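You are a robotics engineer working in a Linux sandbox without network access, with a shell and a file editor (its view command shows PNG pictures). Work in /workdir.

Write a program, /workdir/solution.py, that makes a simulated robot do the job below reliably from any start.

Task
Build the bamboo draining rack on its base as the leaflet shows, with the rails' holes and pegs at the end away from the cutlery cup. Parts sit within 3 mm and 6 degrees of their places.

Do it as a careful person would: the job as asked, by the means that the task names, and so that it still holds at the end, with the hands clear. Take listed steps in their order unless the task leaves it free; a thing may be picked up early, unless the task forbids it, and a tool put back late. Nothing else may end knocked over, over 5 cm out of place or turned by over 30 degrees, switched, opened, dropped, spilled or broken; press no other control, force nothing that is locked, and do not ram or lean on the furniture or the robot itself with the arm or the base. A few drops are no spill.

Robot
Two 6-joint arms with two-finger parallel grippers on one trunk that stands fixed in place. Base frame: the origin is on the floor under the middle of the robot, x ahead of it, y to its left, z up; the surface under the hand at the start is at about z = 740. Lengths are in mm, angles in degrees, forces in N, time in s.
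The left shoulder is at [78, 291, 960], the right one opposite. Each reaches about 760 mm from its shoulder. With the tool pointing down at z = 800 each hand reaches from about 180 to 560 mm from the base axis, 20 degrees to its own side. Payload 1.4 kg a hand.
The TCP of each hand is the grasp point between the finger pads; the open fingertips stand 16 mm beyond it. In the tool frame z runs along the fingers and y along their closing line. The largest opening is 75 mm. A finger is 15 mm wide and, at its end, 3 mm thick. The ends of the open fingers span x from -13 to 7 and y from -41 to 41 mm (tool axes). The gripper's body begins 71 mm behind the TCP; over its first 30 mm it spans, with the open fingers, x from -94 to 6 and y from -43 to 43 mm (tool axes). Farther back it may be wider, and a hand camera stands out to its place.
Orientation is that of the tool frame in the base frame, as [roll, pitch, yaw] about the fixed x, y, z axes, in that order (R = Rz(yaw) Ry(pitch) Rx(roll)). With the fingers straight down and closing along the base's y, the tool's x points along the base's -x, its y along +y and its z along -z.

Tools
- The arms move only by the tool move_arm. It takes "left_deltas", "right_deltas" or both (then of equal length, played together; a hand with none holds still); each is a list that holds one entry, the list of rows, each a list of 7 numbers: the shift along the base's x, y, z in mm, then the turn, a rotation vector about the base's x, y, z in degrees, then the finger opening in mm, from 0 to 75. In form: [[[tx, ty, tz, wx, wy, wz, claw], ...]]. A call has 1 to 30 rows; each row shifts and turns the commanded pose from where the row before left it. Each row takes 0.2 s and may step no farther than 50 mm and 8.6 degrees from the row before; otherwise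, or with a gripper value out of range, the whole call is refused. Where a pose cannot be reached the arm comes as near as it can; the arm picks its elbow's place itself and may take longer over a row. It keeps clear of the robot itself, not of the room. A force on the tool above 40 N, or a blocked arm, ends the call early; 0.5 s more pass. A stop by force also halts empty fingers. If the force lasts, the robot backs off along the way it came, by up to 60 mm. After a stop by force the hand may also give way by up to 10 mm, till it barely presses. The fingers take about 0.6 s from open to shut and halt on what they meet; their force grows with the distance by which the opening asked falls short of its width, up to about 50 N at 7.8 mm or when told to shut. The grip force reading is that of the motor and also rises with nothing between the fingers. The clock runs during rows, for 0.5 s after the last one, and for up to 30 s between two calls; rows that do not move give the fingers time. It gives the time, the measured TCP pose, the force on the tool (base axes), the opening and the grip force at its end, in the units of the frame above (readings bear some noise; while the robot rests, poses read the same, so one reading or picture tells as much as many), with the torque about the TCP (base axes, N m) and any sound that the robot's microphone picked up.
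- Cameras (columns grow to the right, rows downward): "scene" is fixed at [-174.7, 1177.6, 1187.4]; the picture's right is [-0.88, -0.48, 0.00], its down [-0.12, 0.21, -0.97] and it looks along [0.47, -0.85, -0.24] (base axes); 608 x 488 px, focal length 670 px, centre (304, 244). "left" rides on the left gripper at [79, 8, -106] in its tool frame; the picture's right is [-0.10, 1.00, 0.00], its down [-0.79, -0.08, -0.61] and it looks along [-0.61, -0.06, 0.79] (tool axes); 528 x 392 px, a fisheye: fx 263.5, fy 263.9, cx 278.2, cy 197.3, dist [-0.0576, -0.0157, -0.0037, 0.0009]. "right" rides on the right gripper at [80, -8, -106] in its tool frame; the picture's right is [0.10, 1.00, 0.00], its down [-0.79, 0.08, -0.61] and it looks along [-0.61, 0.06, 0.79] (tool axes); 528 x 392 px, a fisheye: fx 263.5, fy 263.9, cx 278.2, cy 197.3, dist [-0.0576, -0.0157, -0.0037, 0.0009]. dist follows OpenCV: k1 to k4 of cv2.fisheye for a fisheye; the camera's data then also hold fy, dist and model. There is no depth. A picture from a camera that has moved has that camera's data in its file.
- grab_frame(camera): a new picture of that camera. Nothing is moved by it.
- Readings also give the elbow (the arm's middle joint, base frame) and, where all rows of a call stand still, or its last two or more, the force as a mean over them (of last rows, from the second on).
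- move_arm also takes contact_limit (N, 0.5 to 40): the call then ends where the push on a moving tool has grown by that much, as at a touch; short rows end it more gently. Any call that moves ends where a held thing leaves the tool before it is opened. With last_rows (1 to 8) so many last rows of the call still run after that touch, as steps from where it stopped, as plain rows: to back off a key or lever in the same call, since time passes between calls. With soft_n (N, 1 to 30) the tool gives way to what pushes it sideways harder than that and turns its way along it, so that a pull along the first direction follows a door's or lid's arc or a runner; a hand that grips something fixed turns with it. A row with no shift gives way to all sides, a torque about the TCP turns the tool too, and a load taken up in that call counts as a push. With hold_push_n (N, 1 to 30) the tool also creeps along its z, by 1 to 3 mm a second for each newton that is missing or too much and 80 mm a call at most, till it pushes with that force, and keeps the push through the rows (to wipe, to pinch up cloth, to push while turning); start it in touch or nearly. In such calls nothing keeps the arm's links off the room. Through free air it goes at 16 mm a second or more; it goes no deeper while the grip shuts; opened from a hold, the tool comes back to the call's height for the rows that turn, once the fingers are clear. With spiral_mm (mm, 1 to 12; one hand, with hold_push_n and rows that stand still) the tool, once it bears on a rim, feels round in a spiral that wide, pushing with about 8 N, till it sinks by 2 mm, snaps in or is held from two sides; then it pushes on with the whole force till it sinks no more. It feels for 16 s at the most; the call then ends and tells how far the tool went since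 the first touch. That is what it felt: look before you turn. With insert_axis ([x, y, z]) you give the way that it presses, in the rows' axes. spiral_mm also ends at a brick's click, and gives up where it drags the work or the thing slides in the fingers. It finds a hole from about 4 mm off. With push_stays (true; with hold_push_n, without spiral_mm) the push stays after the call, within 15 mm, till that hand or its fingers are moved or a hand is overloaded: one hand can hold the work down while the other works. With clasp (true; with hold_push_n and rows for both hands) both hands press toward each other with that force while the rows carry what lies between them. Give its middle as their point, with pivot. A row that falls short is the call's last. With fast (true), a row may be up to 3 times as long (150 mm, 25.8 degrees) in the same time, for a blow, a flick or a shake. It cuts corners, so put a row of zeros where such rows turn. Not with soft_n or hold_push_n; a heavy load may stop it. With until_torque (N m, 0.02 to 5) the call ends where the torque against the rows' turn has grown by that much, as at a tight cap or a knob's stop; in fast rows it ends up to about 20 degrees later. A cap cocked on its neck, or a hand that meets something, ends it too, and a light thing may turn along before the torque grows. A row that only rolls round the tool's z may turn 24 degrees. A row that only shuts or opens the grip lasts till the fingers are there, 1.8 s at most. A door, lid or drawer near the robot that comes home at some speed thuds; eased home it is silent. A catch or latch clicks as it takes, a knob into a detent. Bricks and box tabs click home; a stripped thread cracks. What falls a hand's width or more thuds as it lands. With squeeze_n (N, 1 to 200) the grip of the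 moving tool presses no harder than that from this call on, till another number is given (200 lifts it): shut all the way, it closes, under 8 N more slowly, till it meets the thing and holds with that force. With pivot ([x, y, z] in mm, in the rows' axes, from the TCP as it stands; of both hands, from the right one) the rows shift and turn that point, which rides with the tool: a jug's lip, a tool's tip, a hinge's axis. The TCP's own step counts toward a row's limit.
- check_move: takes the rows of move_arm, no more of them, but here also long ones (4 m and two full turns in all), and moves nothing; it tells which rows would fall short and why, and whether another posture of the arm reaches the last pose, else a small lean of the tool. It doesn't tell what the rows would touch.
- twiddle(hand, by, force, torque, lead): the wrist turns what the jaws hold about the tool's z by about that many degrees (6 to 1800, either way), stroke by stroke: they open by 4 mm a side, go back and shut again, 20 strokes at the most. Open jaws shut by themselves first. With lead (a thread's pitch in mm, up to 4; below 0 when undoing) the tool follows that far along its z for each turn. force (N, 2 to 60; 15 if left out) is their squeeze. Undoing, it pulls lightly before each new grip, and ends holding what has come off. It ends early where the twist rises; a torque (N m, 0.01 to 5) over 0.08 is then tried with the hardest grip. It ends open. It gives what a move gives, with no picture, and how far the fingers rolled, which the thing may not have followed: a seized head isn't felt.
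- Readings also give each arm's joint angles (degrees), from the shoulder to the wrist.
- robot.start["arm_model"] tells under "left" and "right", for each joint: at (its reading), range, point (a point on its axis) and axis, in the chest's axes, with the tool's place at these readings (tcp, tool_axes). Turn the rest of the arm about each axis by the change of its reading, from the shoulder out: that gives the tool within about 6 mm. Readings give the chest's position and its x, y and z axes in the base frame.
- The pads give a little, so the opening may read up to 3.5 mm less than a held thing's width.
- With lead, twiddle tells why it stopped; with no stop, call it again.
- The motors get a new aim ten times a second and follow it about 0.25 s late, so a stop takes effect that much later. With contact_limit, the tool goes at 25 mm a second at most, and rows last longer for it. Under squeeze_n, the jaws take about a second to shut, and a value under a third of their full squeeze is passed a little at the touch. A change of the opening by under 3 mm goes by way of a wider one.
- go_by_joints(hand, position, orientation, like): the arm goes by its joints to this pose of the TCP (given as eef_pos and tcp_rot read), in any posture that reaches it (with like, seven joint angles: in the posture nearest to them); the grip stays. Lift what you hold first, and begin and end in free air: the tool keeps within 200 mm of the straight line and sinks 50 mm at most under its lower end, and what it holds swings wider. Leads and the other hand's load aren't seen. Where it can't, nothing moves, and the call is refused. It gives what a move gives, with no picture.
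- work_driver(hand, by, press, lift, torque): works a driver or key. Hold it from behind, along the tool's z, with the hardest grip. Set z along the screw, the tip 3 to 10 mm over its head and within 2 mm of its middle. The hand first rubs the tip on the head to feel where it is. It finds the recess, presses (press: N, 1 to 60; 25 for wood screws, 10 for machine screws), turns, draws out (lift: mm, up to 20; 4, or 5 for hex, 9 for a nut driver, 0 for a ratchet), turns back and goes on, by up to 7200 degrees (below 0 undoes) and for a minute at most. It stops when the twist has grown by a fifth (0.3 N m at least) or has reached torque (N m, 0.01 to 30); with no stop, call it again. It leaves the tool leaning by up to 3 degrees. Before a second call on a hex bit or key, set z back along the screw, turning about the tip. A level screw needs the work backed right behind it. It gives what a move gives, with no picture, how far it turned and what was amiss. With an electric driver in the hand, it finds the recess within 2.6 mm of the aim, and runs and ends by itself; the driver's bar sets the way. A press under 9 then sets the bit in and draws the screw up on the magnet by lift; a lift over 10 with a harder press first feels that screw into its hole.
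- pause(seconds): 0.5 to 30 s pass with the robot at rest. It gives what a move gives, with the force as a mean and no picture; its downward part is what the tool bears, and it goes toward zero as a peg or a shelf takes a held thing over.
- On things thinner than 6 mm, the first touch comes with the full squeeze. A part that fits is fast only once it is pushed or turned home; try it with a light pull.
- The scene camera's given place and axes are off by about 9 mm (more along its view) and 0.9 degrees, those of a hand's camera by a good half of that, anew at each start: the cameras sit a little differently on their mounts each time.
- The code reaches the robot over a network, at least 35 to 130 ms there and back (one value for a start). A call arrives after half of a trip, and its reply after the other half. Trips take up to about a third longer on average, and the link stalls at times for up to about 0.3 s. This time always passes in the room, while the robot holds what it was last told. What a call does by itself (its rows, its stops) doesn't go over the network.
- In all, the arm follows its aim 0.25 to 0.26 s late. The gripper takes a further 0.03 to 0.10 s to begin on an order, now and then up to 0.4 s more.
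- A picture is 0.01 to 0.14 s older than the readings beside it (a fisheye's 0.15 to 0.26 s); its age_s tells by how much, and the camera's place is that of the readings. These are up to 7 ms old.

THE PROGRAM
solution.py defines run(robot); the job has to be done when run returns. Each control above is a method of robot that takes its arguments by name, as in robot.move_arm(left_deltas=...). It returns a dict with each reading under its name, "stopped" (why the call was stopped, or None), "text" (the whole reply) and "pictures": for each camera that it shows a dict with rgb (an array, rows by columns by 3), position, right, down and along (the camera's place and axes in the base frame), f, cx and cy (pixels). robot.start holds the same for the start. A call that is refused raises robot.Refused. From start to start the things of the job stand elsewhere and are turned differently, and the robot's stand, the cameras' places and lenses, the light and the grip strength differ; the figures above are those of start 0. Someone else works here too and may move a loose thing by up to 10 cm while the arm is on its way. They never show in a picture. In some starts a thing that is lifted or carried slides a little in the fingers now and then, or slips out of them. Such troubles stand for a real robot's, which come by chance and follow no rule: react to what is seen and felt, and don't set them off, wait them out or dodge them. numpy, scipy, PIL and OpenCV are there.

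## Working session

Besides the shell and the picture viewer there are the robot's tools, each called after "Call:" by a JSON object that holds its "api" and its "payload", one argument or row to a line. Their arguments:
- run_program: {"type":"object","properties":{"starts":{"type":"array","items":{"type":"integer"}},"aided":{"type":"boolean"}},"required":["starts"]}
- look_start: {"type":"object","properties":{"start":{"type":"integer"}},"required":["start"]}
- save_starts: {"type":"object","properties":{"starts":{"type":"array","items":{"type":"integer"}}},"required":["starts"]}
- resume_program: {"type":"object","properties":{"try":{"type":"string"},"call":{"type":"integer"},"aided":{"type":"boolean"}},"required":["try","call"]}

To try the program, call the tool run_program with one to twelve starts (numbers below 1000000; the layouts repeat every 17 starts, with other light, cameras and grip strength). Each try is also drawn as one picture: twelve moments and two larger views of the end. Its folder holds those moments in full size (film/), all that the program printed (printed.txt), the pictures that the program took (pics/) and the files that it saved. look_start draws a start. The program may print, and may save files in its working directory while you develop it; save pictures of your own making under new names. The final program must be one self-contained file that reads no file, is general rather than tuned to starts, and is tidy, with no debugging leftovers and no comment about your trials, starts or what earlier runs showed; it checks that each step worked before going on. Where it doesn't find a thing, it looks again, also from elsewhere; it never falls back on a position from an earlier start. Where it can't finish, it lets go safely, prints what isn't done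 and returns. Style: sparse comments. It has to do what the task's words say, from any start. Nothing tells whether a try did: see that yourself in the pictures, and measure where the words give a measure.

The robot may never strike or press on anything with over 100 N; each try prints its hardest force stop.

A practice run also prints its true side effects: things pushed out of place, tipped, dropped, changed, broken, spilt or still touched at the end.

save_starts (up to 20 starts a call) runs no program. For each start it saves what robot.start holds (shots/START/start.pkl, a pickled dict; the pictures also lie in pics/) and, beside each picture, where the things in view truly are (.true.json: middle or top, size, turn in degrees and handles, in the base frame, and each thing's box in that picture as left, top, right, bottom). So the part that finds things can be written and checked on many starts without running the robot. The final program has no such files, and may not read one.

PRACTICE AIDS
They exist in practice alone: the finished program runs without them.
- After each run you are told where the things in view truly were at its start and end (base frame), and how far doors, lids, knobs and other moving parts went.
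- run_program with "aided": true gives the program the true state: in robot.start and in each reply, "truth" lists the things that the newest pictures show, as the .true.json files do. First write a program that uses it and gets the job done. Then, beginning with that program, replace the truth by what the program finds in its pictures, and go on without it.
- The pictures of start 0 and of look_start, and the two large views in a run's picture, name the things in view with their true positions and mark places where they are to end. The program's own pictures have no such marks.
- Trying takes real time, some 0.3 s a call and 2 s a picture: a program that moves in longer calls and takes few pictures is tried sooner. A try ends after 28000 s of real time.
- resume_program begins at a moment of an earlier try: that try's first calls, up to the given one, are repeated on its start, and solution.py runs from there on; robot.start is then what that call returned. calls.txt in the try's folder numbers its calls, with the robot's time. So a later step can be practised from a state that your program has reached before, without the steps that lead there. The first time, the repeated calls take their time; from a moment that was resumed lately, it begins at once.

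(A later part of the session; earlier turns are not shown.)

View /workdir/v/a.png

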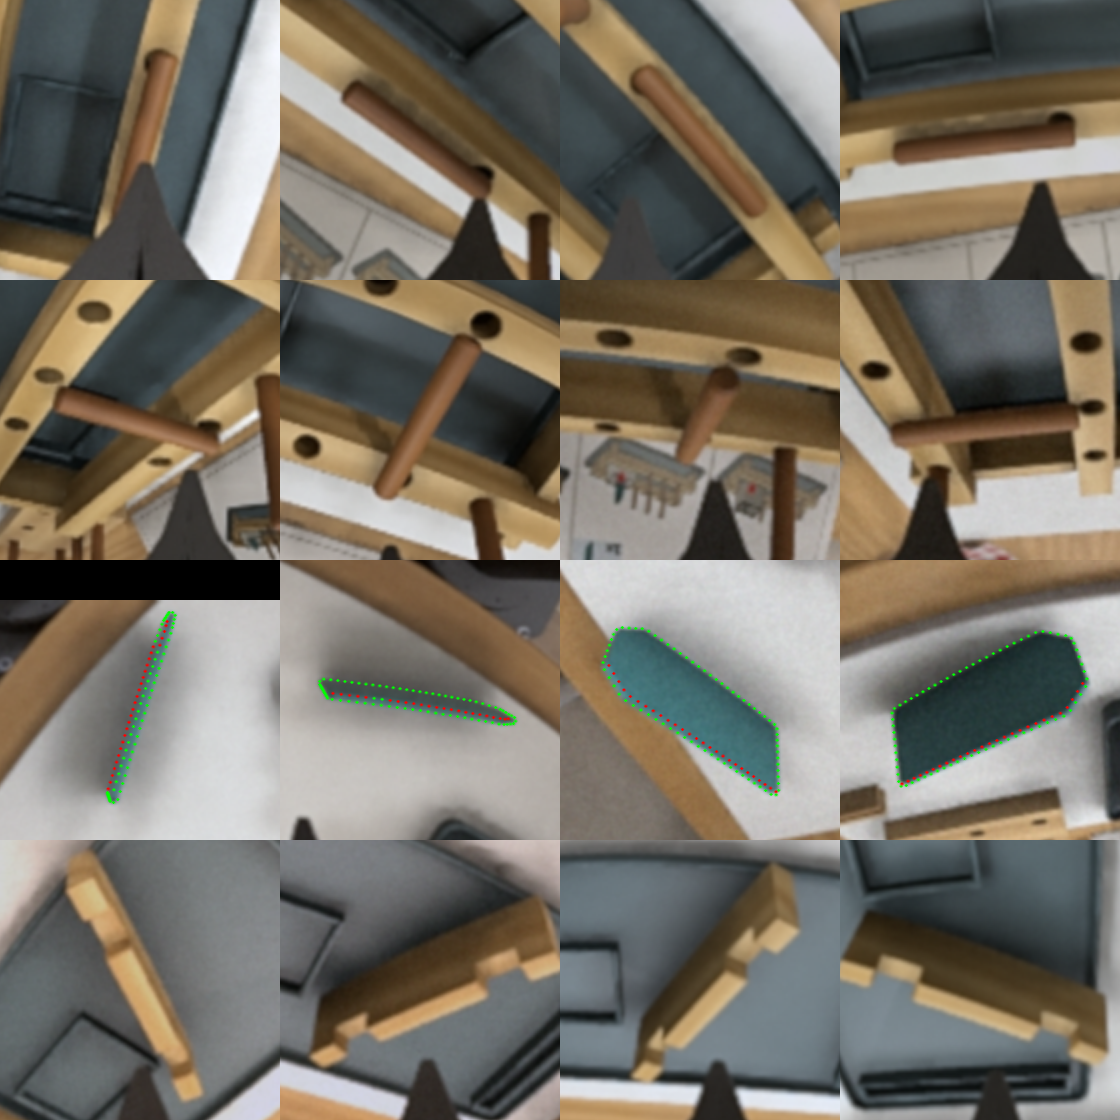

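```bash
cd /workdir && wc -l m/*.py && cat m/00_head.py m/10_kin.py m/20_shape.py m/30_kit.py
```

```text
   42 m/00_head.py
  112 m/10_kin.py
  117 m/20_shape.py
   79 m/30_kit.py
  248 m/40_view.py
  151 m/45_find.py
  223 m/50_arm.py
   83 m/60_grasp.py
  276 m/70_cell.py
  110 m/75_plan.py
  203 m/80_work.py
   11 m/90_run.py
 1655 total
"""Builds the bamboo draining rack. Poses are 4 x 4 matrices in mm and degrees, in the parts board's frame:
its origin is on the floor under the place of the base, and the holders of the small parts lie toward -y."""
import itertools

import cv2
import numpy as np
from scipy import ndimage
from scipy.linalg import block_diag
from scipy.spatial import ConvexHull
from scipy.spatial.transform import Rotation

HANDS = ("left", "right")
SIDE = {"left": 1.0, "right": -1.0}
Q_MIN = np.array([-148.0, -88.0, 15.0, -88.0, 2.0, -118.0])
Q_MAX = np.array([173.0, 118.0, 175.0, 88.0, 178.0, 118.0])
STICTION = np.array([0.22, 0.92, 0.52, 0.53, 0.42, 0.42])
OPEN = 75.0
TABLE, BOARD, FLOOR = 740.0, 752.0, 756.0

# Tone of a face that looks up, its change on an upright face, and the spread.
PAINT = {
    "other": ((-0.7, 0.09, 0.1), (0, 0, 0), (1.0, 0.15, 0.2)),
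    "table": ((-0.6, 0.24, 0.38), (-0.35, 0.02, 0.0), (0.4, 0.06, 0.11)),
    "board": ((-0.2, 0.01, 0.01), (-0.65, 0.08, 0.12), (0.35, 0.05, 0.07)),
    "base": ((-0.7, -0.13, -0.05), (-0.75, -0.04, 0), (0.4, 0.07, 0.06)),
    "shade": ((-1.1, -0.15, -0.05), (0, 0, 0), (0.45, 0.06, 0.06)),
    "inside": ((-0.7, 0.03, 0.07), (0, 0, 0), (0.5, 0.05, 0.07)),
    "bamboo": ((-0.23, 0.17, 0.35), (-0.6, 0.05, 0.1), (0.3, 0.06, 0.11)),
    "hole": ((-1.6, 0.3, 0.55), (0, 0, 0), (0.6, 0.13, 0.3)),
    "block": ((-0.45, 0.18, 0.28), (-0.45, 0.02, 0.05), (0.3, 0.06, 0.1)),
    "peg": ((-0.8, 0.32, 0.32), (-0.5, 0.08, 0.17), (0.33, 0.08, 0.14)),
    "cup": ((-0.07, 0.01, 0.01), (-0.4, 0.04, 0.07), (0.35, 0.06, 0.09)),
    "divider": ((-0.7, -0.36, -0.04), (-0.3, 0, 0), (0.3, 0.16, 0.08)),
    "hand": ((-1.6, 0.03, 0.0), (0, 0, 0), (0.5, 0.08, 0.1)),
}
PAINTS = list(PAINT)
TONE, SHADE, SPREAD = (np.array([v[i] for v in PAINT.values()], np.float32) for i in range(3))
SHADOW = np.float32((0.5, -0.03, -0.06))
FIELD = 61.0
GAMMA = 2.2
CHROMA = 4.0
FAIR_FIT, GOOD_FIT = 0.36, 0.55


# ---------------------------------------------------------------- poses and kinematics

def rx(a):
    c, s = np.cos(np.radians(a)), np.sin(np.radians(a))
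    return np.array([[1, 0, 0], [0, c, -s], [0, s, c]])


def ry(a):
    c, s = np.cos(np.radians(a)), np.sin(np.radians(a))
    return np.array([[c, 0, s], [0, 1, 0], [-s, 0, c]])


def rz(a):
    c, s = np.cos(np.radians(a)), np.sin(np.radians(a))
    return np.array([[c, -s, 0], [s, c, 0], [0, 0, 1]])


def pose(p=(0, 0, 0), R=None):
    T = np.eye(4)
    T[:3, 3] = p
    if R is not None:
        T[:3, :3] = R
    return T


def inv(T):
    return pose(-T[:3, :3].T @ T[:3, 3], T[:3, :3].T)


def apply(T, P):
    return np.asarray(P, float) @ T[:3, :3].T + T[:3, 3]


def unit(v):
    v = np.asarray(v, float)
    return v / np.maximum(np.linalg.norm(v, axis=-1, keepdims=True), 1e-12)


def rotvec(R):
    return Rotation.from_matrix(R[:3, :3]).as_rotvec(degrees=True)


def rotmat(w):
    return cv2.Rodrigues(np.radians(np.asarray(w, float)))[0]


def shifted(T, d):
    return pose(T[:3, 3] + d, T[:3, :3])


def raised(T, dz):
    return shifted(T, np.array([0, 0, dz]))


def bearing(v):
    return np.degrees(np.arctan2(v[1], v[0]))


def chain(hand, q):
    """Tool pose, and a point and the axis of each joint."""
    s = SIDE[hand]
    p1 = np.array([60.0, 300.0 * s, 960.0])
    A = rz(-s * q[0])
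    pitch = A[:, 1]
    p2 = p1 + 20.0 * A[:, 0]
    A = A @ ry(q[1])
    p3 = p2 + 264.0 * A[:, 2]
    A = A @ ry(q[2])
    p4 = p3 + A @ (-60.0, 0.0, 245.0)
    A = A @ ry(q[3])
    p5 = p4 + 74.0 * A[:, 2]
    side = -s * A[:, 0]
    A = A @ rx(-s * (q[4] - 90.0)) @ rz(-s * q[5])
    T = pose(p5 + A @ (44.0, 0.0, 166.3), A)
    return T, np.array([p1, p2, p3, p4, p5, p5]), np.array([(0, 0, -s), pitch, pitch, pitch, side, -s * A[:, 2]])


def fk(hand, q):
    return chain(hand, q)[0]


def ik(hand, T):
    """Joint angles for a tool pose, whatever their limits; None if it is too far."""
    s = SIDE[hand]
    w = T[:3, 3] - T[:3, :3] @ (44.0, 0.0, 166.3) - (60.0, 300.0 * s, 960.0)
    turn = bearing(w)
    B = rz(-turn) @ T[:3, :3]
    phi = np.arctan2(B[0, 2], B[2, 2]) % (2 * np.pi)
    q5 = 90.0 + s * np.degrees(np.arcsin(np.clip(B[1, 2], -1, 1)))
    q6 = -s * np.degrees(np.arctan2(B[1, 0], B[1, 1]))
    r = np.hypot(w[0], w[1]) - 20.0 - 74.0 * np.sin(phi)
    z = w[2] - 74.0 * np.cos(phi)
    upper, fore = 264.0, np.hypot(60.0, 245.0)
    c = (r * r + z * z - upper ** 2 - fore ** 2) / (2 * upper * fore)
    if abs(c) > 1:
        return None
    bend = np.arccos(c)
    q2 = np.degrees(np.arctan2(r, z) - np.arctan2(fore * np.sin(bend), upper + fore * c))
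    q3 = np.degrees(bend + np.arctan2(60.0, 245.0))
    return np.array([-s * turn, q2, q3, np.degrees(phi) - q2 - q3, q5, q6])


def slack(q):
    """Degrees left to the nearest joint limit."""
    return -99.0 if q is None else float(min((q - Q_MIN).min(), (Q_MAX - q).min()))


def tool(p, yaw=0.0, tilt=0.0, roll=0.0):
    """Fingers down, camera looking along yaw; tilt swings the fingers away from the camera."""
    return pose(p, rz(yaw) @ rx(roll) @ ry(180.0 - tilt))


# ---------------------------------------------------------------- shapes

def box(x0, x1, y0, y1, z0, z1):
    return np.array([(x, y, z) for x in (x0, x1) for y in (y0, y1) for z in (z0, z1)], float)


def cylinder(x, y, r, z0, z1, n=20):
    a = np.arange(n) * 2 * np.pi / n
    r = r * 2 / (1 + np.cos(np.pi / n))
    return np.array([(x + r * np.cos(t), y + r * np.sin(t), z) for t in a for z in (z0, z1)])


def walls(x, y, a, b, section):
    """Four walls round an opening of half-sizes a and b; section lists (outward, z) corners."""
    t = max(o for o, _ in section)
    return [np.array([(x + e * (a + t), y + s * (b + o), z) if long else (x + s * (a + o), y + e * (b + t), z)
                      for e in (-1, 1) for o, z in section]) for s in (-1, 1) for long in (True, False)]


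class Shape:
    """Convex solids, each with a paint, and sample points along their edges."""

    def __init__(self, solids, step=4.0, keep=None):
        planes, self.first, paints, rows = [], [], [], []
        for paint, corners in solids:
            hull = ConvexHull(corners)
            eq = hull.equations
            own = eq[np.unique(eq.round(4), axis=0, return_index=True)[1]]
            self.first.append(len(planes))
            planes += list(own)
            paints.append(PAINTS.index(paint))
            for i, tri in enumerate(hull.simplices):
                for k, j in enumerate(hull.neighbors[i]):
                    if j > i and eq[i, :3] @ eq[j, :3] < 0.9999:
                        a, b = corners[np.delete(tri, k)]
                        length = np.linalg.norm(b - a)
                        n = max(1, int(round(length / step)), 3 * (length > 8))
                        rows += [[*(a + (b - a) * (m + 0.5) / n), *unit(b - a), *eq[i, :3], *eq[j, :3],
                                  length / n, len(paints) - 1] for m in range(n)]
        self.planes = np.array(planes, np.float32)
        self.paints = np.array(paints)
        self.owner = np.searchsorted(self.first, np.arange(len(planes)), "right") - 1
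        corners = np.vstack([c for _, c in solids])
        self.lo, self.hi = corners.min(0), corners.max(0)
        self.middle, self.half = (self.lo + self.hi) / 2, (self.hi - self.lo) / 2
        rows = np.array(rows)
        self.points, self.solid = rows[:, :3], rows[:, 13].astype(int)
        P, n1, n2 = rows[:, :3], rows[:, 6:9], rows[:, 9:12]
        ok = np.minimum(self.distance(P + 0.3 * n1 - 0.1 * n2), self.distance(P + 0.3 * n2 - 0.1 * n1)) > 0
        ok |= self.paints[self.solid] == PAINTS.index("hole")
        if keep:
            ok &= keep(P)
        self.edges = rows[ok]

    def distance(self, P):
        d = np.asarray(P, np.float32) @ self.planes[:, :3].T + self.planes[:, 3]
        return np.maximum.reduceat(d, self.first, axis=1).min(1)

    def nearest(self, P, enough):
        P = P[(np.abs(P - self.middle) < self.half + max(enough, 0)).all(1)]
        return min(enough, self.distance(P).min()) if len(P) else enough

    def cast(self, o, d):
        """For rays from o: which of them hit, how far, and the paint and normal there."""
        with np.errstate(divide="ignore", invalid="ignore"):
            a, b = (self.lo - o) / d, (self.hi - o) / d
            far = np.maximum(a, b).min(1)
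            idx = np.flatnonzero((np.minimum(a, b).max(1) <= far) & (far > 0))
            den = d[idx].astype(np.float32) @ self.planes[:, :3].T
            t = -(self.planes[:, :3] @ o + self.planes[:, 3]).astype(np.float32) / den
        entry = np.where(den < 0, t, -np.inf)
        if not len(idx):
            return idx, np.zeros(0), np.zeros(0, int), np.zeros((0, 3))
        t_in = np.maximum.reduceat(entry, self.first, axis=1)
        t_out = np.minimum.reduceat(np.where(den >= 0, t, np.inf), self.first, axis=1)
        t_in[~((t_in < t_out) & (t_in > 0))] = np.inf
        solid, depth = t_in.argmin(1), t_in.min(1)
        hit = np.isfinite(depth)
        face = np.where(self.owner == solid[hit, None], entry[hit], -np.inf).argmax(1)
        return idx[hit], depth[hit], self.paints[solid[hit]], self.planes[face, :3]


class Body:
    def __init__(self, kind, shape, T, doubt=None):
        self.kind, self.shape, self.T, self.doubt = kind, shape, T, doubt
        self.place, self.shown = None, 0.0


def cast(bodies, origin, rays):
    """Depth, body number, paint and upward share of the normal where each ray ends."""
    n = len(rays)
    depth, who, paint, up = np.full(n, np.inf), np.full(n, -1), np.zeros(n, int), np.zeros(n)
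    for k, body in enumerate(bodies):
        R = body.T[:3, :3]
        idx, t, p, normal = body.shape.cast((origin - body.T[:3, 3]) @ R, rays @ R)
        m = t < depth[idx]
        idx = idx[m]
        depth[idx], who[idx], paint[idx], up[idx] = t[m], k, p[m], normal[m] @ R[2]
    return depth, who, paint, up


def gap(ours, theirs, enough):
    """The least distance between two groups of bodies, or enough if it is more."""
    if not theirs:
        return enough
    back = np.linalg.inv([b.T for b in theirs])
    middle, half = np.array([b.shape.middle for b in theirs]), np.array([b.shape.half for b in theirs])
    for a in ours:
        T = back @ a.T
        apart = (np.abs(T[:, :3, :3] @ a.shape.middle + T[:, :3, 3] - middle) - half
                 - np.abs(T[:, :3, :3]) @ a.shape.half).max(1)
        for k in np.flatnonzero(apart < enough):
            enough = theirs[k].shape.nearest(apply(T[k], a.shape.points), enough)
            enough = a.shape.nearest(apply(inv(T[k]), theirs[k].shape.points), enough)
    return enough


# ---------------------------------------------------------------- the kit and the hands

def chamfered(z):
    return [(0, FLOOR + 0.2), (2.7, FLOOR + 0.2), (2.7, z), (0.7, z - 1.9)]


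def tube(a, b, thick, z0, z1):
    return [box(*span, z0, z1) for s in (-1, 1) for span in ((-a, a, s * b, s * (b + thick)), (s * a, s * (a + thick), -b, b))]


def painted(paint, *solids):
    return [(paint, corners) for corners in solids]


SHAPES = {
    "end piece": Shape(painted("bamboo", box(-70, 70, -6, 6, -22.5, 10.5), *(
        box(a, b, -6, 6, 10.5, 22.5) for a, b in ((-70, -52.8), (-31.2, 31.2), (52.8, 70))))),
    "rail": Shape(painted("bamboo", box(-140, 140, -10, 10, -8, 16), *(
        box(a, b, -10, 10, -16, -8) for a, b in ((-140, -131.8), (-118.2, 118.2), (131.8, 140))))
        + painted("hole", *(cylinder(x, 0, 6.5, 10, 16.02) for x in (0, -45, -90))),
        keep=lambda P: (np.abs(P[:, 1]) > 9) | (P[:, 2] > 15.9) | (np.abs(P[:, 0]) > 110)),
    "peg": Shape(painted("peg", cylinder(0, 0, 6, -42.5, 42.5)), 6),
    "cup": Shape(painted("cup", box(-32.5, 32.5, -23.5, 23.5, -42.5, -41), *tube(32.5, 23.5, 2.3, -42, 42.5))
                 + painted("inside", box(-32, 32, -23, 23, -42, -40), *tube(32.4, 23.4, 0.05, -42, 42.4)),
                 keep=lambda P: (np.abs(P) < (30, 21, 41.5)).any(1)),
    "divider": Shape(painted("divider", np.array([(s * x, y, z) for s in (-1, 1) for y in (-1.5, 1.5)
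                                                  for x, z in ((22.5, -52.5), (22.5, 39.5), (12, 52.5))]))),
}
FIXTURES = {
    "base": Shape(painted("base", box(-77.5, 77.5, -108, 108, BOARD, FLOOR - 0.2),
                          *walls(0, 0, 84.7, 147.2, [(-1, BOARD + 2), (2.7, BOARD + 3), (2.7, FLOOR + 10.3), (-1, FLOOR)]),
                          *walls(0, 125, 71.1, 7.1, chamfered(FLOOR + 12.5)),
                          *walls(0, -125, 71.1, 7.1, chamfered(FLOOR + 12.5)),
                          *walls(0, -68, 27, 36, chamfered(FLOOR + 10.5)))
                  + painted("shade", box(-84.7, 84.7, -147.2, 147.2, BOARD, FLOOR - 0.3)),
                  6, lambda P: (np.abs(P[:, 0]) < 76) | (np.abs(P[:, 1]) < 138)),
    "board": Shape(painted("board", box(-170, 130, -370, 370, TABLE, BOARD)), 8),
    "block": Shape(painted("block", box(25.5, 120.5, -325.3, -185.3, BOARD, BOARD + 18)), 5),
    "cheeks": Shape(painted("block", *(box(x, x + 5.6, -350, -300, BOARD, BOARD + 18) for x in (-42.8, -32.8))), 5),
    "table": Shape(painted("table", box(-209, 600, -625, 625, TABLE - 30, TABLE)),
                   15, lambda P: (P[:, 2] > TABLE - 1) & (P[:, 0] < 150)),
    "leaflet": Shape(painted("other", np.array([(x + lean, y, z) for lean, z in ((0, TABLE), (140, TABLE + 270))
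                                                for x in (150, 300) for y in (-280, 300)])), 20),
}
LEAFLET = Shape(painted("board", np.array([(x, y, TABLE + z) for x, z in ((-96, 0), (38, 265), (96, 0))
                                           for y in (-210, 210)])), 12, lambda P: P[:, 0] < 39)
HOLDERS = {
    "peg": [pose((x, y, BOARD + 42.5)) for x in (45, 100) for y in (-205, -255, -305)],
    "divider": [pose((-35, -325, BOARD + 52.5), rz(90))],
}


def finger(s):
    def section(z, thick):
        a = 16 - z
        return [(x, s * y, z) for x in (6.14 + 0.0126 * a, -6.1 - 0.884 * a) for y in (0.047 * a, thick)]
    knee = section(-11.3, 7.5)
    return Shape(painted("hand", np.array(section(15.5, 3.05) + knee),
                         np.array(knee + section(-50.8, 23.2) + section(-62.1, 23.5)),
                         box(-94, -50, s * 3, s * 23, -62, -52)),
                 3, lambda P: (P[:, 2] > -38) | (P[:, 0] > 0) & (np.abs(P[:, 1]) > 20))


FINGERS = {s: finger(s) for s in (-1, 1)}
PALM = Shape(painted("hand", box(-94, 7, -48, 48, -101, -69), box(-94, -5, -48, 48, -69, -60),
                     cylinder(-44, 0, 33, -200, -101, 8)), 8)
CAMERA = Shape(painted("hand", box(-14, 80, -14, 14, -126, -110), np.array(
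    [(88 + x, y, z - 118) for x, z in ((21, 0), (0, 21), (-21, 0), (0, -21)) for y in (-22, 22)])), 8)
LINKS = [Shape(painted("hand", corners), 20) for corners in (
    box(-42, 42, -45, 45, -40, 304), box(-65, 40, -38, 38, -40, 290), box(-72, 35, -38, 38, -35, 106))]
STAND = Shape(painted("hand", box(-160, 162, -435, 435, 800, 862), cylinder(-60, 0, 35, 860, 1500, 8),
                      *(cylinder(60, y, 55, 860, 1000, 8) for y in (-300, 300))), 20)


def gripper(T, width):
    return [Body("finger", FINGERS[s], T @ pose((0, s * width / 2, 0))) for s in (-1, 1)] + [
        Body("palm", PALM, T), Body("camera", CAMERA, T)]
```

```bash
cd /workdir && cat m/40_view.py m/45_find.py
```

```text
# ---------------------------------------------------------------- pictures

def tones(rgb):
    """Log brightness, redness and yellowness."""
    v = np.log(np.maximum(rgb, 0) + np.float32(0.08 ** GAMMA)) / np.float32(GAMMA)
    r, g, b = v[..., 0], v[..., 1], v[..., 2]
    return np.stack([0.3 * r + 0.55 * g + 0.15 * b, r - g, g - b], -1)


def sample(image, u):
    flat = np.asarray(u, np.float32).reshape(-1, 2)
    padded = np.zeros((-(-len(flat) // 1024) * 1024 or 1024, 2), np.float32)
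    padded[:len(flat)] = flat
    out = cv2.remap(image, padded.reshape(-1, 1024, 2), None, cv2.INTER_LINEAR)
    return out.reshape(-1, *image.shape[2:])[:len(flat)].reshape(*np.shape(u)[:-1], *image.shape[2:])


class Lens:
    def __init__(self, pic):
        self.f = np.array([pic["f"], pic["fy"]])
        self.c = np.array([pic["cx"], pic["cy"]])
        self.k = np.array(pic["dist"], float)
        h, w = pic["rgb"].shape[:2]
        grid = np.stack(np.meshgrid(np.arange(w), np.arange(h)), -1)
        self.inside = self.rays(grid)[..., 2] > np.cos(np.radians(FIELD))

    def gain(self, t):
        k, t2 = self.k, t * t
        return 1 + t2 * (k[0] + t2 * (k[1] + t2 * (k[2] + t2 * k[3])))

    def project(self, X):
        r = np.hypot(X[..., 0], X[..., 1]) + 1e-9
        t = np.minimum(np.arctan2(r, X[..., 2]), 1.45)
        return X[..., :2] * (t * self.gain(t) / r)[..., None] * self.f + self.c

    def rays(self, u):
        m = (np.asarray(u, float) - self.c) / self.f
        d = np.linalg.norm(m, axis=-1) + 1e-9
        t = d
        for _ in range(20):
            t = np.minimum(d / self.gain(t), 1.45)
        return np.concatenate([m * (np.sin(t) / d)[..., None], np.cos(t)[..., None]], -1)


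class View:
    """One picture, and the pose T of its camera."""

    def __init__(self, rgb, lens, T, white):
        self.lens, self.T, self.doubt, self.fit = lens, T, None, 0.0
        self.rgb = cv2.GaussianBlur((rgb / white).astype(np.float32) ** GAMMA, (0, 0), 0.6)
        self.free = lens.inside.astype(np.uint8)

    def without(self, bodies):
        """The free part of the picture that these bodies don't cover."""
        free = self.free.copy()
        for body in bodies:
            X = apply(inv(self.T) @ body.T, body.shape.points)
            for k in np.unique(body.shape.solid[X[:, 2] > 0]):
                hull = cv2.convexHull(self.lens.project(X[(body.shape.solid == k) & (X[:, 2] > 0)]).astype(np.int32))
                cv2.fillConvexPoly(free, hull, 0)
                cv2.polylines(free, [hull], True, 0, 5)
        return free

    def balance(self):
        """Scale the colours so that the board is white."""
        u = self.pixels(plane(-160, 120, -360, 360, BOARD, 8.0))
        colours = sample(self.rgb, u)[self.sees(u)]
        light, red, yellow = tones(colours).T
        colours = colours[(light > -0.6) & (np.abs(red) < 0.06) & (np.abs(yellow) < 0.12)]
        if len(colours) > 60:
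            self.rgb /= np.median(colours[colours[:, 1] >= np.median(colours[:, 1])], 0)

    def pixels(self, P):
        return self.lens.project(apply(inv(self.T), P))

    def sees(self, u):
        return sample(self.free, u) > 0

    def outline(self, wanted, bodies):
        """The edge samples of the wanted bodies that should show, with the tones on both sides."""
        eye, parts = self.T[:3, 3], []
        for body in wanted:
            e, R = body.shape.edges, body.T[:3, :3]
            to_eye = (eye - body.T[:3, 3]) @ R - e[:, :3]
            f1, f2 = (to_eye * e[:, 6:9]).sum(1) > 0, (to_eye * e[:, 9:12]).sum(1) > 0
            crease = f1 & f2 & ((e[:, 6:9] * e[:, 9:12]).sum(1) < 0.88)
            m = ((f1 != f2) | crease) & self.sees(self.pixels(apply(body.T, e[:, :3])))
            parts.append(np.c_[e[m, :3], apply(body.T, e[m, :3]), e[m, 3:6] @ R.T, e[m, 12], crease[m],
                               np.full(m.sum(), bodies.index(body)), (e[m, 6:9] + e[m, 9:12]) @ R.T])
        e = np.vstack(parts)
        ray = e[:, 3:6] - eye
        dist = np.linalg.norm(ray, axis=1)
        ray /= dist[:, None]
        across = np.cross(e[:, 6:9], ray)
        length = np.linalg.norm(across, axis=1) * e[:, 9] / dist * self.lens.f[0]
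        across = unit(across)
        off = across * 1.6 / self.lens.f[0]
        hits = cast(bodies, eye, np.vstack([ray - off, ray + off, unit(e[:, 3:6] + 0.05 * e[:, 12:15] - eye)]))
        depth, who, paint, up = (a.reshape(3, -1)[:2] for a in hits)
        own = who == e[:, 11]
        ok = (hits[0].reshape(3, -1)[2] > dist - 1) & (own | (depth > 0.98 * dist)).all(0)
        ok &= np.where(e[:, 10] > 0, own.all(0), own.any(0))
        tone = TONE[paint] + SHADE[paint] * (1 - np.clip(1.55 * up, 0, 1))[..., None]
        ok &= (paint[0] != paint[1]) | (np.abs(tone[0, :, 0] - tone[1, :, 0]) > 0.12)
        ok &= length > 0.25
        return dict(local=e[ok, :3], P=e[ok, 3:6], across=across[ok] * dist[ok, None], body=e[ok, 11].astype(int),
                    paint=paint[:, ok], tone=tone[:, ok], weight=np.minimum(length[ok] / 5.0, 1.0))

    def match(self, wanted, bodies, reach, strict=0.25):
        """Add to each edge sample the likely edges of the picture, up to reach pixels to either side."""
        m = self.outline(wanted, bodies)
        u = self.pixels(m["P"])
        ray = unit(m["P"] - self.T[:3, 3])
        along = unit(self.pixels(m["P"] + 1e-3 * np.cross(ray, m["across"])) - u)
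        n = np.c_[-along[:, 1], along[:, 0]]
        n *= np.sign(((self.pixels(m["P"] + 1e-3 * m["across"]) - u) * n).sum(1))[:, None]
        step = 0.5 if reach < 7 else 1.0
        pad, one = int(2 / step), int(1 / step)
        s = np.arange(-int(reach / step) - pad, int(reach / step) + pad + 1) * step
        line = u[:, None] + s[:, None] * n[:, None]
        rgb = sum(sample(self.rgb, line + k * along[:, None]) for k in (-1.2, 0, 1.2)) / 3
        clear = self.sees(line)
        tone = tones(rgb)
        a, b = tone[:, :-2 * pad], tone[:, 2 * pad:]
        g = (rgb[:, 2 * one:] - rgb[:, :-2 * one])[:, pad - one - 1:len(s) - pad - one + 1]
        mean = unit(rgb[:, 2 * one:] + rgb[:, :-2 * one])[:, pad - one - 1:len(s) - pad - one + 1]
        power = (g * g).sum(-1)
        slope = np.sqrt(power + CHROMA * np.maximum(power - (g * mean).sum(-1) ** 2, 0))
        left, mid, right = slope[:, :-2], slope[:, 1:-1], slope[:, 2:]
        spread = SPREAD[m["paint"]][:, :, None]
        da, db = a - m["tone"][0][:, None], b - m["tone"][1][:, None]
        unknown = (m["paint"] == 0).any(0)[:, None]
        misfit = np.where(unknown, 0, np.minimum(((da - db)[..., 0] / 0.4) ** 2, 2))
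        for d, wide in zip((da, db), spread):
            shadow = np.minimum(d[..., :1], 0)
            misfit += (((d - shadow * SHADOW) / wide) ** 2).sum(-1)
        seen, expected = (a - b) * (1, 2.5, 1.5), ((m["tone"][0] - m["tone"][1]) * (1, 2.5, 1.5))[:, None]
        either = unknown | (np.linalg.norm(expected, axis=-1) < 0.2)
        contrast = np.maximum(np.linalg.norm(seen, axis=-1) * np.where(either, 1, 0.25), (seen * unit(expected)).sum(-1))
        like = np.exp(-strict * misfit) * np.clip((contrast - 0.05) / 0.2, 0, 1)
        like *= (mid > left) & (mid >= right) & clear[:, :-2 * pad] & clear[:, 2 * pad:]
        like *= mid > 0.6 * ndimage.maximum_filter1d(mid, 2 * int(2.5 / step) + 1, axis=1)
        place = s[pad:-pad] + step * np.clip(0.5 * (right - left) / np.maximum(2 * mid - left - right, 1e-9), -1, 1)
        best = np.argsort(-like, axis=1)[:, :3]
        m.update(view=self, bodies=bodies, n=n, like=np.take_along_axis(like, best, 1),
                 at=np.take_along_axis(place, best, 1) + (u * n).sum(1)[:, None])
        return m


def pull(m, sigma):
    """Per edge sample: its place, the pixels it has to move, the pixels it moves per mm, and the trust."""
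    view = m["view"]
    P = np.empty_like(m["local"])
    for k in np.unique(m["body"]):
        P[m["body"] == k] = apply(m["bodies"][k].T, m["local"][m["body"] == k])
    u = (view.pixels(P + np.vstack([np.zeros(3), 0.05 * np.eye(3)])[:, None]) * m["n"]).sum(-1)
    gap = m["at"] - u[0][:, None]
    w = m["like"] * np.exp(-0.5 * (gap / sigma) ** 2)
    total = w.sum(1)
    return P, (w * gap).sum(1) / (total + 1e-12), (u[1:] - u[0]).T / 0.05, total / (total + 0.08)


def nudged(T, d):
    return pose(T[:3, 3] + d[:3], rotmat(d[3:]) @ T[:3, :3])


def offset(T, T0):
    return np.r_[T[:3, 3] - T0[:3, 3], rotvec(T[:3, :3] @ T0[:3, :3].T)]


def lever(P, centre, slope):
    return np.c_[slope, np.radians(np.cross(P - centre, slope))]


def agreement(matches, body=None):
    """How much of the expected outline, of one body or of all, is found, and how much is expected."""
    found, expected = 0.0, 1e-9
    for m in matches:
        weight = m["weight"] * (m["body"] == m["bodies"].index(body) if body else 1)
        found, expected = found + pull(m, 1.0)[3] @ weight, expected + weight.sum()
    return found, expected


def align(movers, views, wanted, bodies, reach, strict=0.25):
    """Move views and bodies, each within its doubt, till the wanted outlines lie on the pictures' edges."""
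    starts, stiffness = [mover.T for mover in movers], np.linalg.inv(block_diag(*(mover.doubt for mover in movers)))
    while True:
        matches = [view.match(wanted, bodies, reach, strict) for view in views]
        for sigma in np.maximum(reach * np.array([0.45, 0.33, 0.25]), 1.0):
            H, b = stiffness.copy(), -stiffness @ np.hstack([offset(mover.T, T) for mover, T in zip(movers, starts)])
            for m in matches:
                P, miss, slope, trust = pull(m, sigma)
                signs = [m["body"][:, None] == bodies.index(mover) if mover in bodies else -1 * (mover is m["view"])
                         for mover in movers]
                J = np.hstack([sign * lever(P, mover.T[:3, 3], slope) for mover, sign in zip(movers, signs)])
                w = 0.5 * trust * m["weight"] / sigma
                H += J.T @ (J * w[:, None])
                b += J.T @ (w * miss)
            for mover, step in zip(movers, np.linalg.solve(H, b).reshape(-1, 6)):
                mover.T = nudged(mover.T, step)
        if reach <= 3:
            break
        reach = max(3, 0.5 * reach)
    doubt = np.linalg.inv(H)
    for k, mover in enumerate(movers):
        mover.doubt = doubt[6 * k:6 * k + 6, 6 * k:6 * k + 6]
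    return matches


def spread(*sigmas):
    return np.diag(np.square(sigmas).astype(float))


def whiteness(rgb):
    colours = rgb[::3, ::3].reshape(-1, 3).astype(float)
    least = colours.min(1)
    low, high = np.percentile(least, (90, 98))
    return np.median(colours[(least >= low) & (least <= high)], 0)


def plane(x0, x1, y0, y1, z, step):
    x, y = np.meshgrid(np.arange(x0, x1 + 1e-6, step), np.arange(y0, y1 + 1e-6, step))
    return np.stack([x, y, np.full_like(x, z)], -1)


def find_base(views, frame):
    """The rough pose of the dark base on its white board, in the robot's frame."""
    grid = plane(-200, 1100, -860, 860, FLOOR, 8.0)
    maps, count = np.zeros((*grid.shape[:2], 2), np.float32), np.zeros(grid.shape[:2], np.float32)
    for view in views:
        u = view.pixels(apply(frame, grid))
        light, red, yellow = np.moveaxis(tones(sample(view.rgb, u)), -1, 0)
        dark = (red < -0.055) & (light < -0.15)
        white = (light > -0.35) & (np.abs(yellow) < 0.1) & ~dark
        maps += (np.stack([dark, white], -1) - 0.5) * view.sees(u)[..., None]
        count += view.sees(u)
    maps /= np.maximum(count, 1)[..., None]
    local, best = plane(-416, 416, -416, 416, 0, 8.0), (-np.inf, None)
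    for yaw in range(-60, 61, 3):
        base, board = ((np.abs(local @ rz(yaw) - s.middle) < s.half)[..., :2].all(-1)
                       for s in (FIXTURES["base"], FIXTURES["board"]))
        stencil = np.stack([2.0 * base, board & ~base], -1).astype(np.float32)
        _, score, _, (i, j) = cv2.minMaxLoc(cv2.matchTemplate(maps, stencil, cv2.TM_CCORR))
        if score / stencil.sum() > best[0]:
            best = score / stencil.sum(), pose((*(grid[j, i, :2] + 416), 0), rz(yaw))
    return best[1]


# ---------------------------------------------------------------- finding parts

RESTS = {"end piece": (np.eye(3), rx(90)), "rail": (np.eye(3), rx(90)), "peg": (ry(90), np.eye(3)),
         "cup": (np.eye(3), rx(90), ry(90)), "divider": (np.eye(3), rx(90), ry(90))}
FLIPS = (np.eye(3), rx(180), rz(180), ry(180))


def likeness(kind, view):
    """Per pixel, from 0 to 1: has it the colour of this kind of part?"""
    light, red, yellow = np.moveaxis(tones(cv2.GaussianBlur(view.rgb, (0, 0), 1.0)), -1, 0)
    if kind == "peg":
        margins = (red - 0.2) / 0.08, (1.35 * red - yellow) / 0.05, (yellow - 0.5 * red) / 0.05
    elif kind == "divider":
        off_base = view.without([Body("base", FIXTURES["base"], np.eye(4))])
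        margins = (0.12 * off_base - 0.24 - red) / 0.08,
    elif kind == "cup":
        off_board = view.without([Body("board", FIXTURES["board"], np.eye(4))])
        margins = (0.16 - red) / 0.05, (red + 0.04) / 0.03, (0.26 - yellow) / 0.08, off_board - (0.1 + light) / 0.6
    else:
        margins = (yellow - 0.17) / 0.1, (yellow - 1.8 * red) / 0.06
    return np.clip(0.5 + np.min(margins, 0), 0, 1).astype(np.float32)


def coverage(part, views, bodies):
    """The share of the part's visible surface that has its colour."""
    P = apply(part.T, part.shape.middle + 0.7 * (part.shape.points - part.shape.middle))
    alike, seen = 0.0, 1e-9
    for view in views:
        u = view.pixels(P)
        shows = view.sees(u) & (cast(bodies, view.T[:3, 3], unit(P - view.T[:3, 3]))[1] == bodies.index(part))
        area = shows * cv2.contourArea(cv2.convexHull(u.astype(np.float32)))
        alike, seen = alike + sample(likeness(part.kind, view), u) @ area, seen + area.sum()
    return alike / seen


def guesses(kind, views, bodies, area, count):
    """Poses at rest that fill the room which has the part's colour in every view."""
    step, heights = 4.0, np.arange(TABLE + 2, TABLE + 150, 4.0)
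    grid = plane(*area, 0, step)
    pictures = [(view, np.dstack([likeness(kind, view), view.without([b for b in bodies if b.kind in SHAPES])]))
                for view in views]
    room = np.zeros((*grid.shape[:2], len(heights)), np.float32)
    for k, z in enumerate(heights):
        like, seen = np.moveaxis([sample(maps, view.pixels(grid + (0, 0, z))) for view, maps in pictures], -1, 0)
        seen = seen > 0.99
        room[..., k] = (0.7 * np.where(seen, like, 1).min(0) * seen.any(0)
                        + 0.3 * (like * seen).sum(0) / np.maximum(seen.sum(0), 2))
    above = np.array([0.0, 0.0, 3e4])
    rays = unit(grid.reshape(-1, 3) + (0, 0, BOARD) - above)
    ground = np.maximum(above[2] + cast(bodies, above, rays)[0] * rays[:, 2], TABLE).reshape(grid.shape[:2])
    low, high = ndimage.minimum_filter(ground, 3), ndimage.maximum_filter(ground, 17)

    def filled(P):
        cells = (P - (area[0], area[2], heights[0])) / step
        return ndimage.map_coordinates(room, np.moveaxis(cells[..., [1, 0, 2]], -1, 0), order=0, mode="nearest")

    chosen = []
    for rest in RESTS[kind]:
        half = np.abs(rest @ SHAPES[kind].half)
        core, shell = (np.array(list(itertools.product(*(np.linspace(-h, h, 2 + int(h / 14)) for h in size))))
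                       for size in (np.maximum(half - 4, 0), half + 8))
        shell = shell[(np.abs(shell[:, :2]) > half[:2] + 7).any(1)]
        shell[:, 2] = np.clip(shell[:, 2], -half[2] / 2, half[2])
        spots = np.unique(np.vstack([np.c_[grid.reshape(-1, 3)[:, :2], np.round(z.ravel()) + half[2]]
                                     for z in (low, high, (low + high) / 2)]), axis=0)
        fill = filled(spots[:, None] + np.outer((-0.6, 0, 0.6), (0, 0, half[2]))).mean(1)
        spots, found = spots[np.argsort(-fill)[:min(2500, (fill > 0.3).sum())]], []
        for yaw in np.arange(0, 180, np.clip(400 / half[:2].max(), 3, 45)):
            inner, outer = (filled(spots[:, None] + P @ rz(yaw).T).mean(1) for P in (core, shell))
            score = inner - 0.8 * outer
            found += [(score[k], pose(spots[k], rz(yaw) @ rest)) for k in np.argsort(-score)[:40] if score[k] > 0.15]
        most = len(chosen) + count
        for _, T in sorted(found, key=lambda f: -f[0]):
            if len(chosen) < most and not any(np.linalg.norm(T[:3, 3] - U[:3, 3]) < 12 and
                                              np.abs((T[:3, :3] * U[:3, :3]).sum(0)).min() > 0.96 for U in chosen):
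                chosen.append(T)
    return chosen


def rims(views, area):
    """Poses of upright cups whose rims lie on bright lines of the pictures."""
    half, local, found = SHAPES["cup"].half, plane(-48, 48, -48, 48, 0, 2.0), []
    for ground in (BOARD, TABLE):
        grid, lines, count = plane(*area, ground + 2 * half[2], 2.0), 0, 0
        for view in views:
            u = view.pixels(grid)
            light, seen = tones(sample(view.rgb, u))[..., 0], ndimage.minimum_filter(view.sees(u), 5)
            lines, count = lines + np.minimum(light - ndimage.grey_opening(light, 5), 0.25) * seen, count + seen
        lines, best = np.pad(lines / np.maximum(count, 2), 24).astype(np.float32), (-np.inf, None)
        for yaw in range(0, 180, 6):
            outward = (np.abs(local @ rz(yaw)) - half)[..., :2].max(-1) + 1.2
            stencil = np.exp(-(outward / 2) ** 2) - 0.4 * np.exp(-(outward / 5) ** 2)
            _, score, _, (i, j) = cv2.minMaxLoc(cv2.matchTemplate(lines, stencil.astype(np.float32), cv2.TM_CCORR))
            if score > best[0]:
                best = score, pose((*grid[j, i, :2], ground + half[2]), rz(yaw))
        found.append(best[1])
    return found


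def merit(part, views, bodies, reach, share=0.42):
    """Fit the part to the views; above zero if it has its colour and more than this share of its outline."""
    found, part.shown = agreement(align([part], views, [part], bodies, reach))
    part.fit = found / part.shown, part.shown, coverage(part, views, bodies)
    edge_on = part.kind == "divider" and part.T[2, 2] > 0.9
    coloured = coverage(part, views, bodies) > (0.1 if edge_on else share)
    return found - share * (part.shown + 5) if coloured else -part.shown


def nearest_views(views, T, count=3):
    def worth(view):
        P = apply(T, box(-30, 30, -10, 10, -10, 10))
        return view.sees(view.pixels(P)).mean() / np.linalg.norm(T[:3, 3] - view.T[:3, 3])
    return sorted(views, key=worth)[-count:]


def settle(part, size, within=2.5):
    """Put a part that lies nearly flat on the table or the board quite flat on it, and set its doubt."""
    k = np.abs(part.T[2, :3]).argmax()
    up = part.T[:3, k] * np.sign(part.T[2, k])
    above = min((part.T[2, 3] - part.shape.half[k] - z for z in (TABLE, BOARD)), key=abs)
    lean = np.abs(np.delete(part.T[2, :3] * np.maximum(part.shape.half, 15), k)).max()
    if part.kind in HOLDERS and k == 2:
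        part.doubt = spread(0.5 * size, 0.5 * size, 0.3 * size, size, size, 0.5 * size)
    elif part.kind == "peg":
        part.doubt = spread(size, size, 0.2 * size, 0.3 * size, 0.3 * size, size)
    elif max(abs(above), lean) > within:
        part.doubt = spread(size, size, 0.4 * size, *[0.6 * size] * 3)
    else:
        part.T = nudged(part.T, np.r_[0, 0, -above, np.degrees(np.cross(up, (0, 0, 1)))])
        part.doubt = spread(size, size, 0.2, 0.2, 0.2, 0.6 * size)
    return part


def seek(kind, views, bodies, hints, area):
    """The best match for one more part of this kind, or None."""
    def tried(T, doubt, reach, bonus=0):
        part = Body(kind, SHAPES[kind], T, doubt)
        score = merit(part, nearest_views(views, T), bodies + [part], reach) + 4 * part.T[2, 2] - 4
        free = gap([part], bodies, 0) > -4 and all(np.linalg.norm(offset(part.T, b.T)[:3]) > 8 for b in bodies if b.kind == kind)
        return (score * (1 + bonus) if free else -np.inf), part

    tries = [tried(T, spread(7, 7, 4, 3, 3, 6), 16) for T in guesses(kind, views, bodies, area, 3) + hints]
    tries += [tried(T, spread(3, 3, 1, 1, 1, 3), 6) for T in (rims(views, area) if kind == "cup" else ())]
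    for _, part in sorted(tries, key=lambda t: -t[0])[:2]:
        for flip in FLIPS[:4 if kind == "rail" else 2]:
            flat = settle(Body(kind, part.shape, part.T @ pose(R=flip)), 4, 16)
            tries += [tried(part.T @ pose(R=flip), spread(3, 3, 3, 3, 3, 3), 6), tried(flat.T, flat.doubt, 8, 0.15)]
    score, part = max(tries, key=lambda t: t[0], default=(0, None))
    return part if score > 0 else None
```

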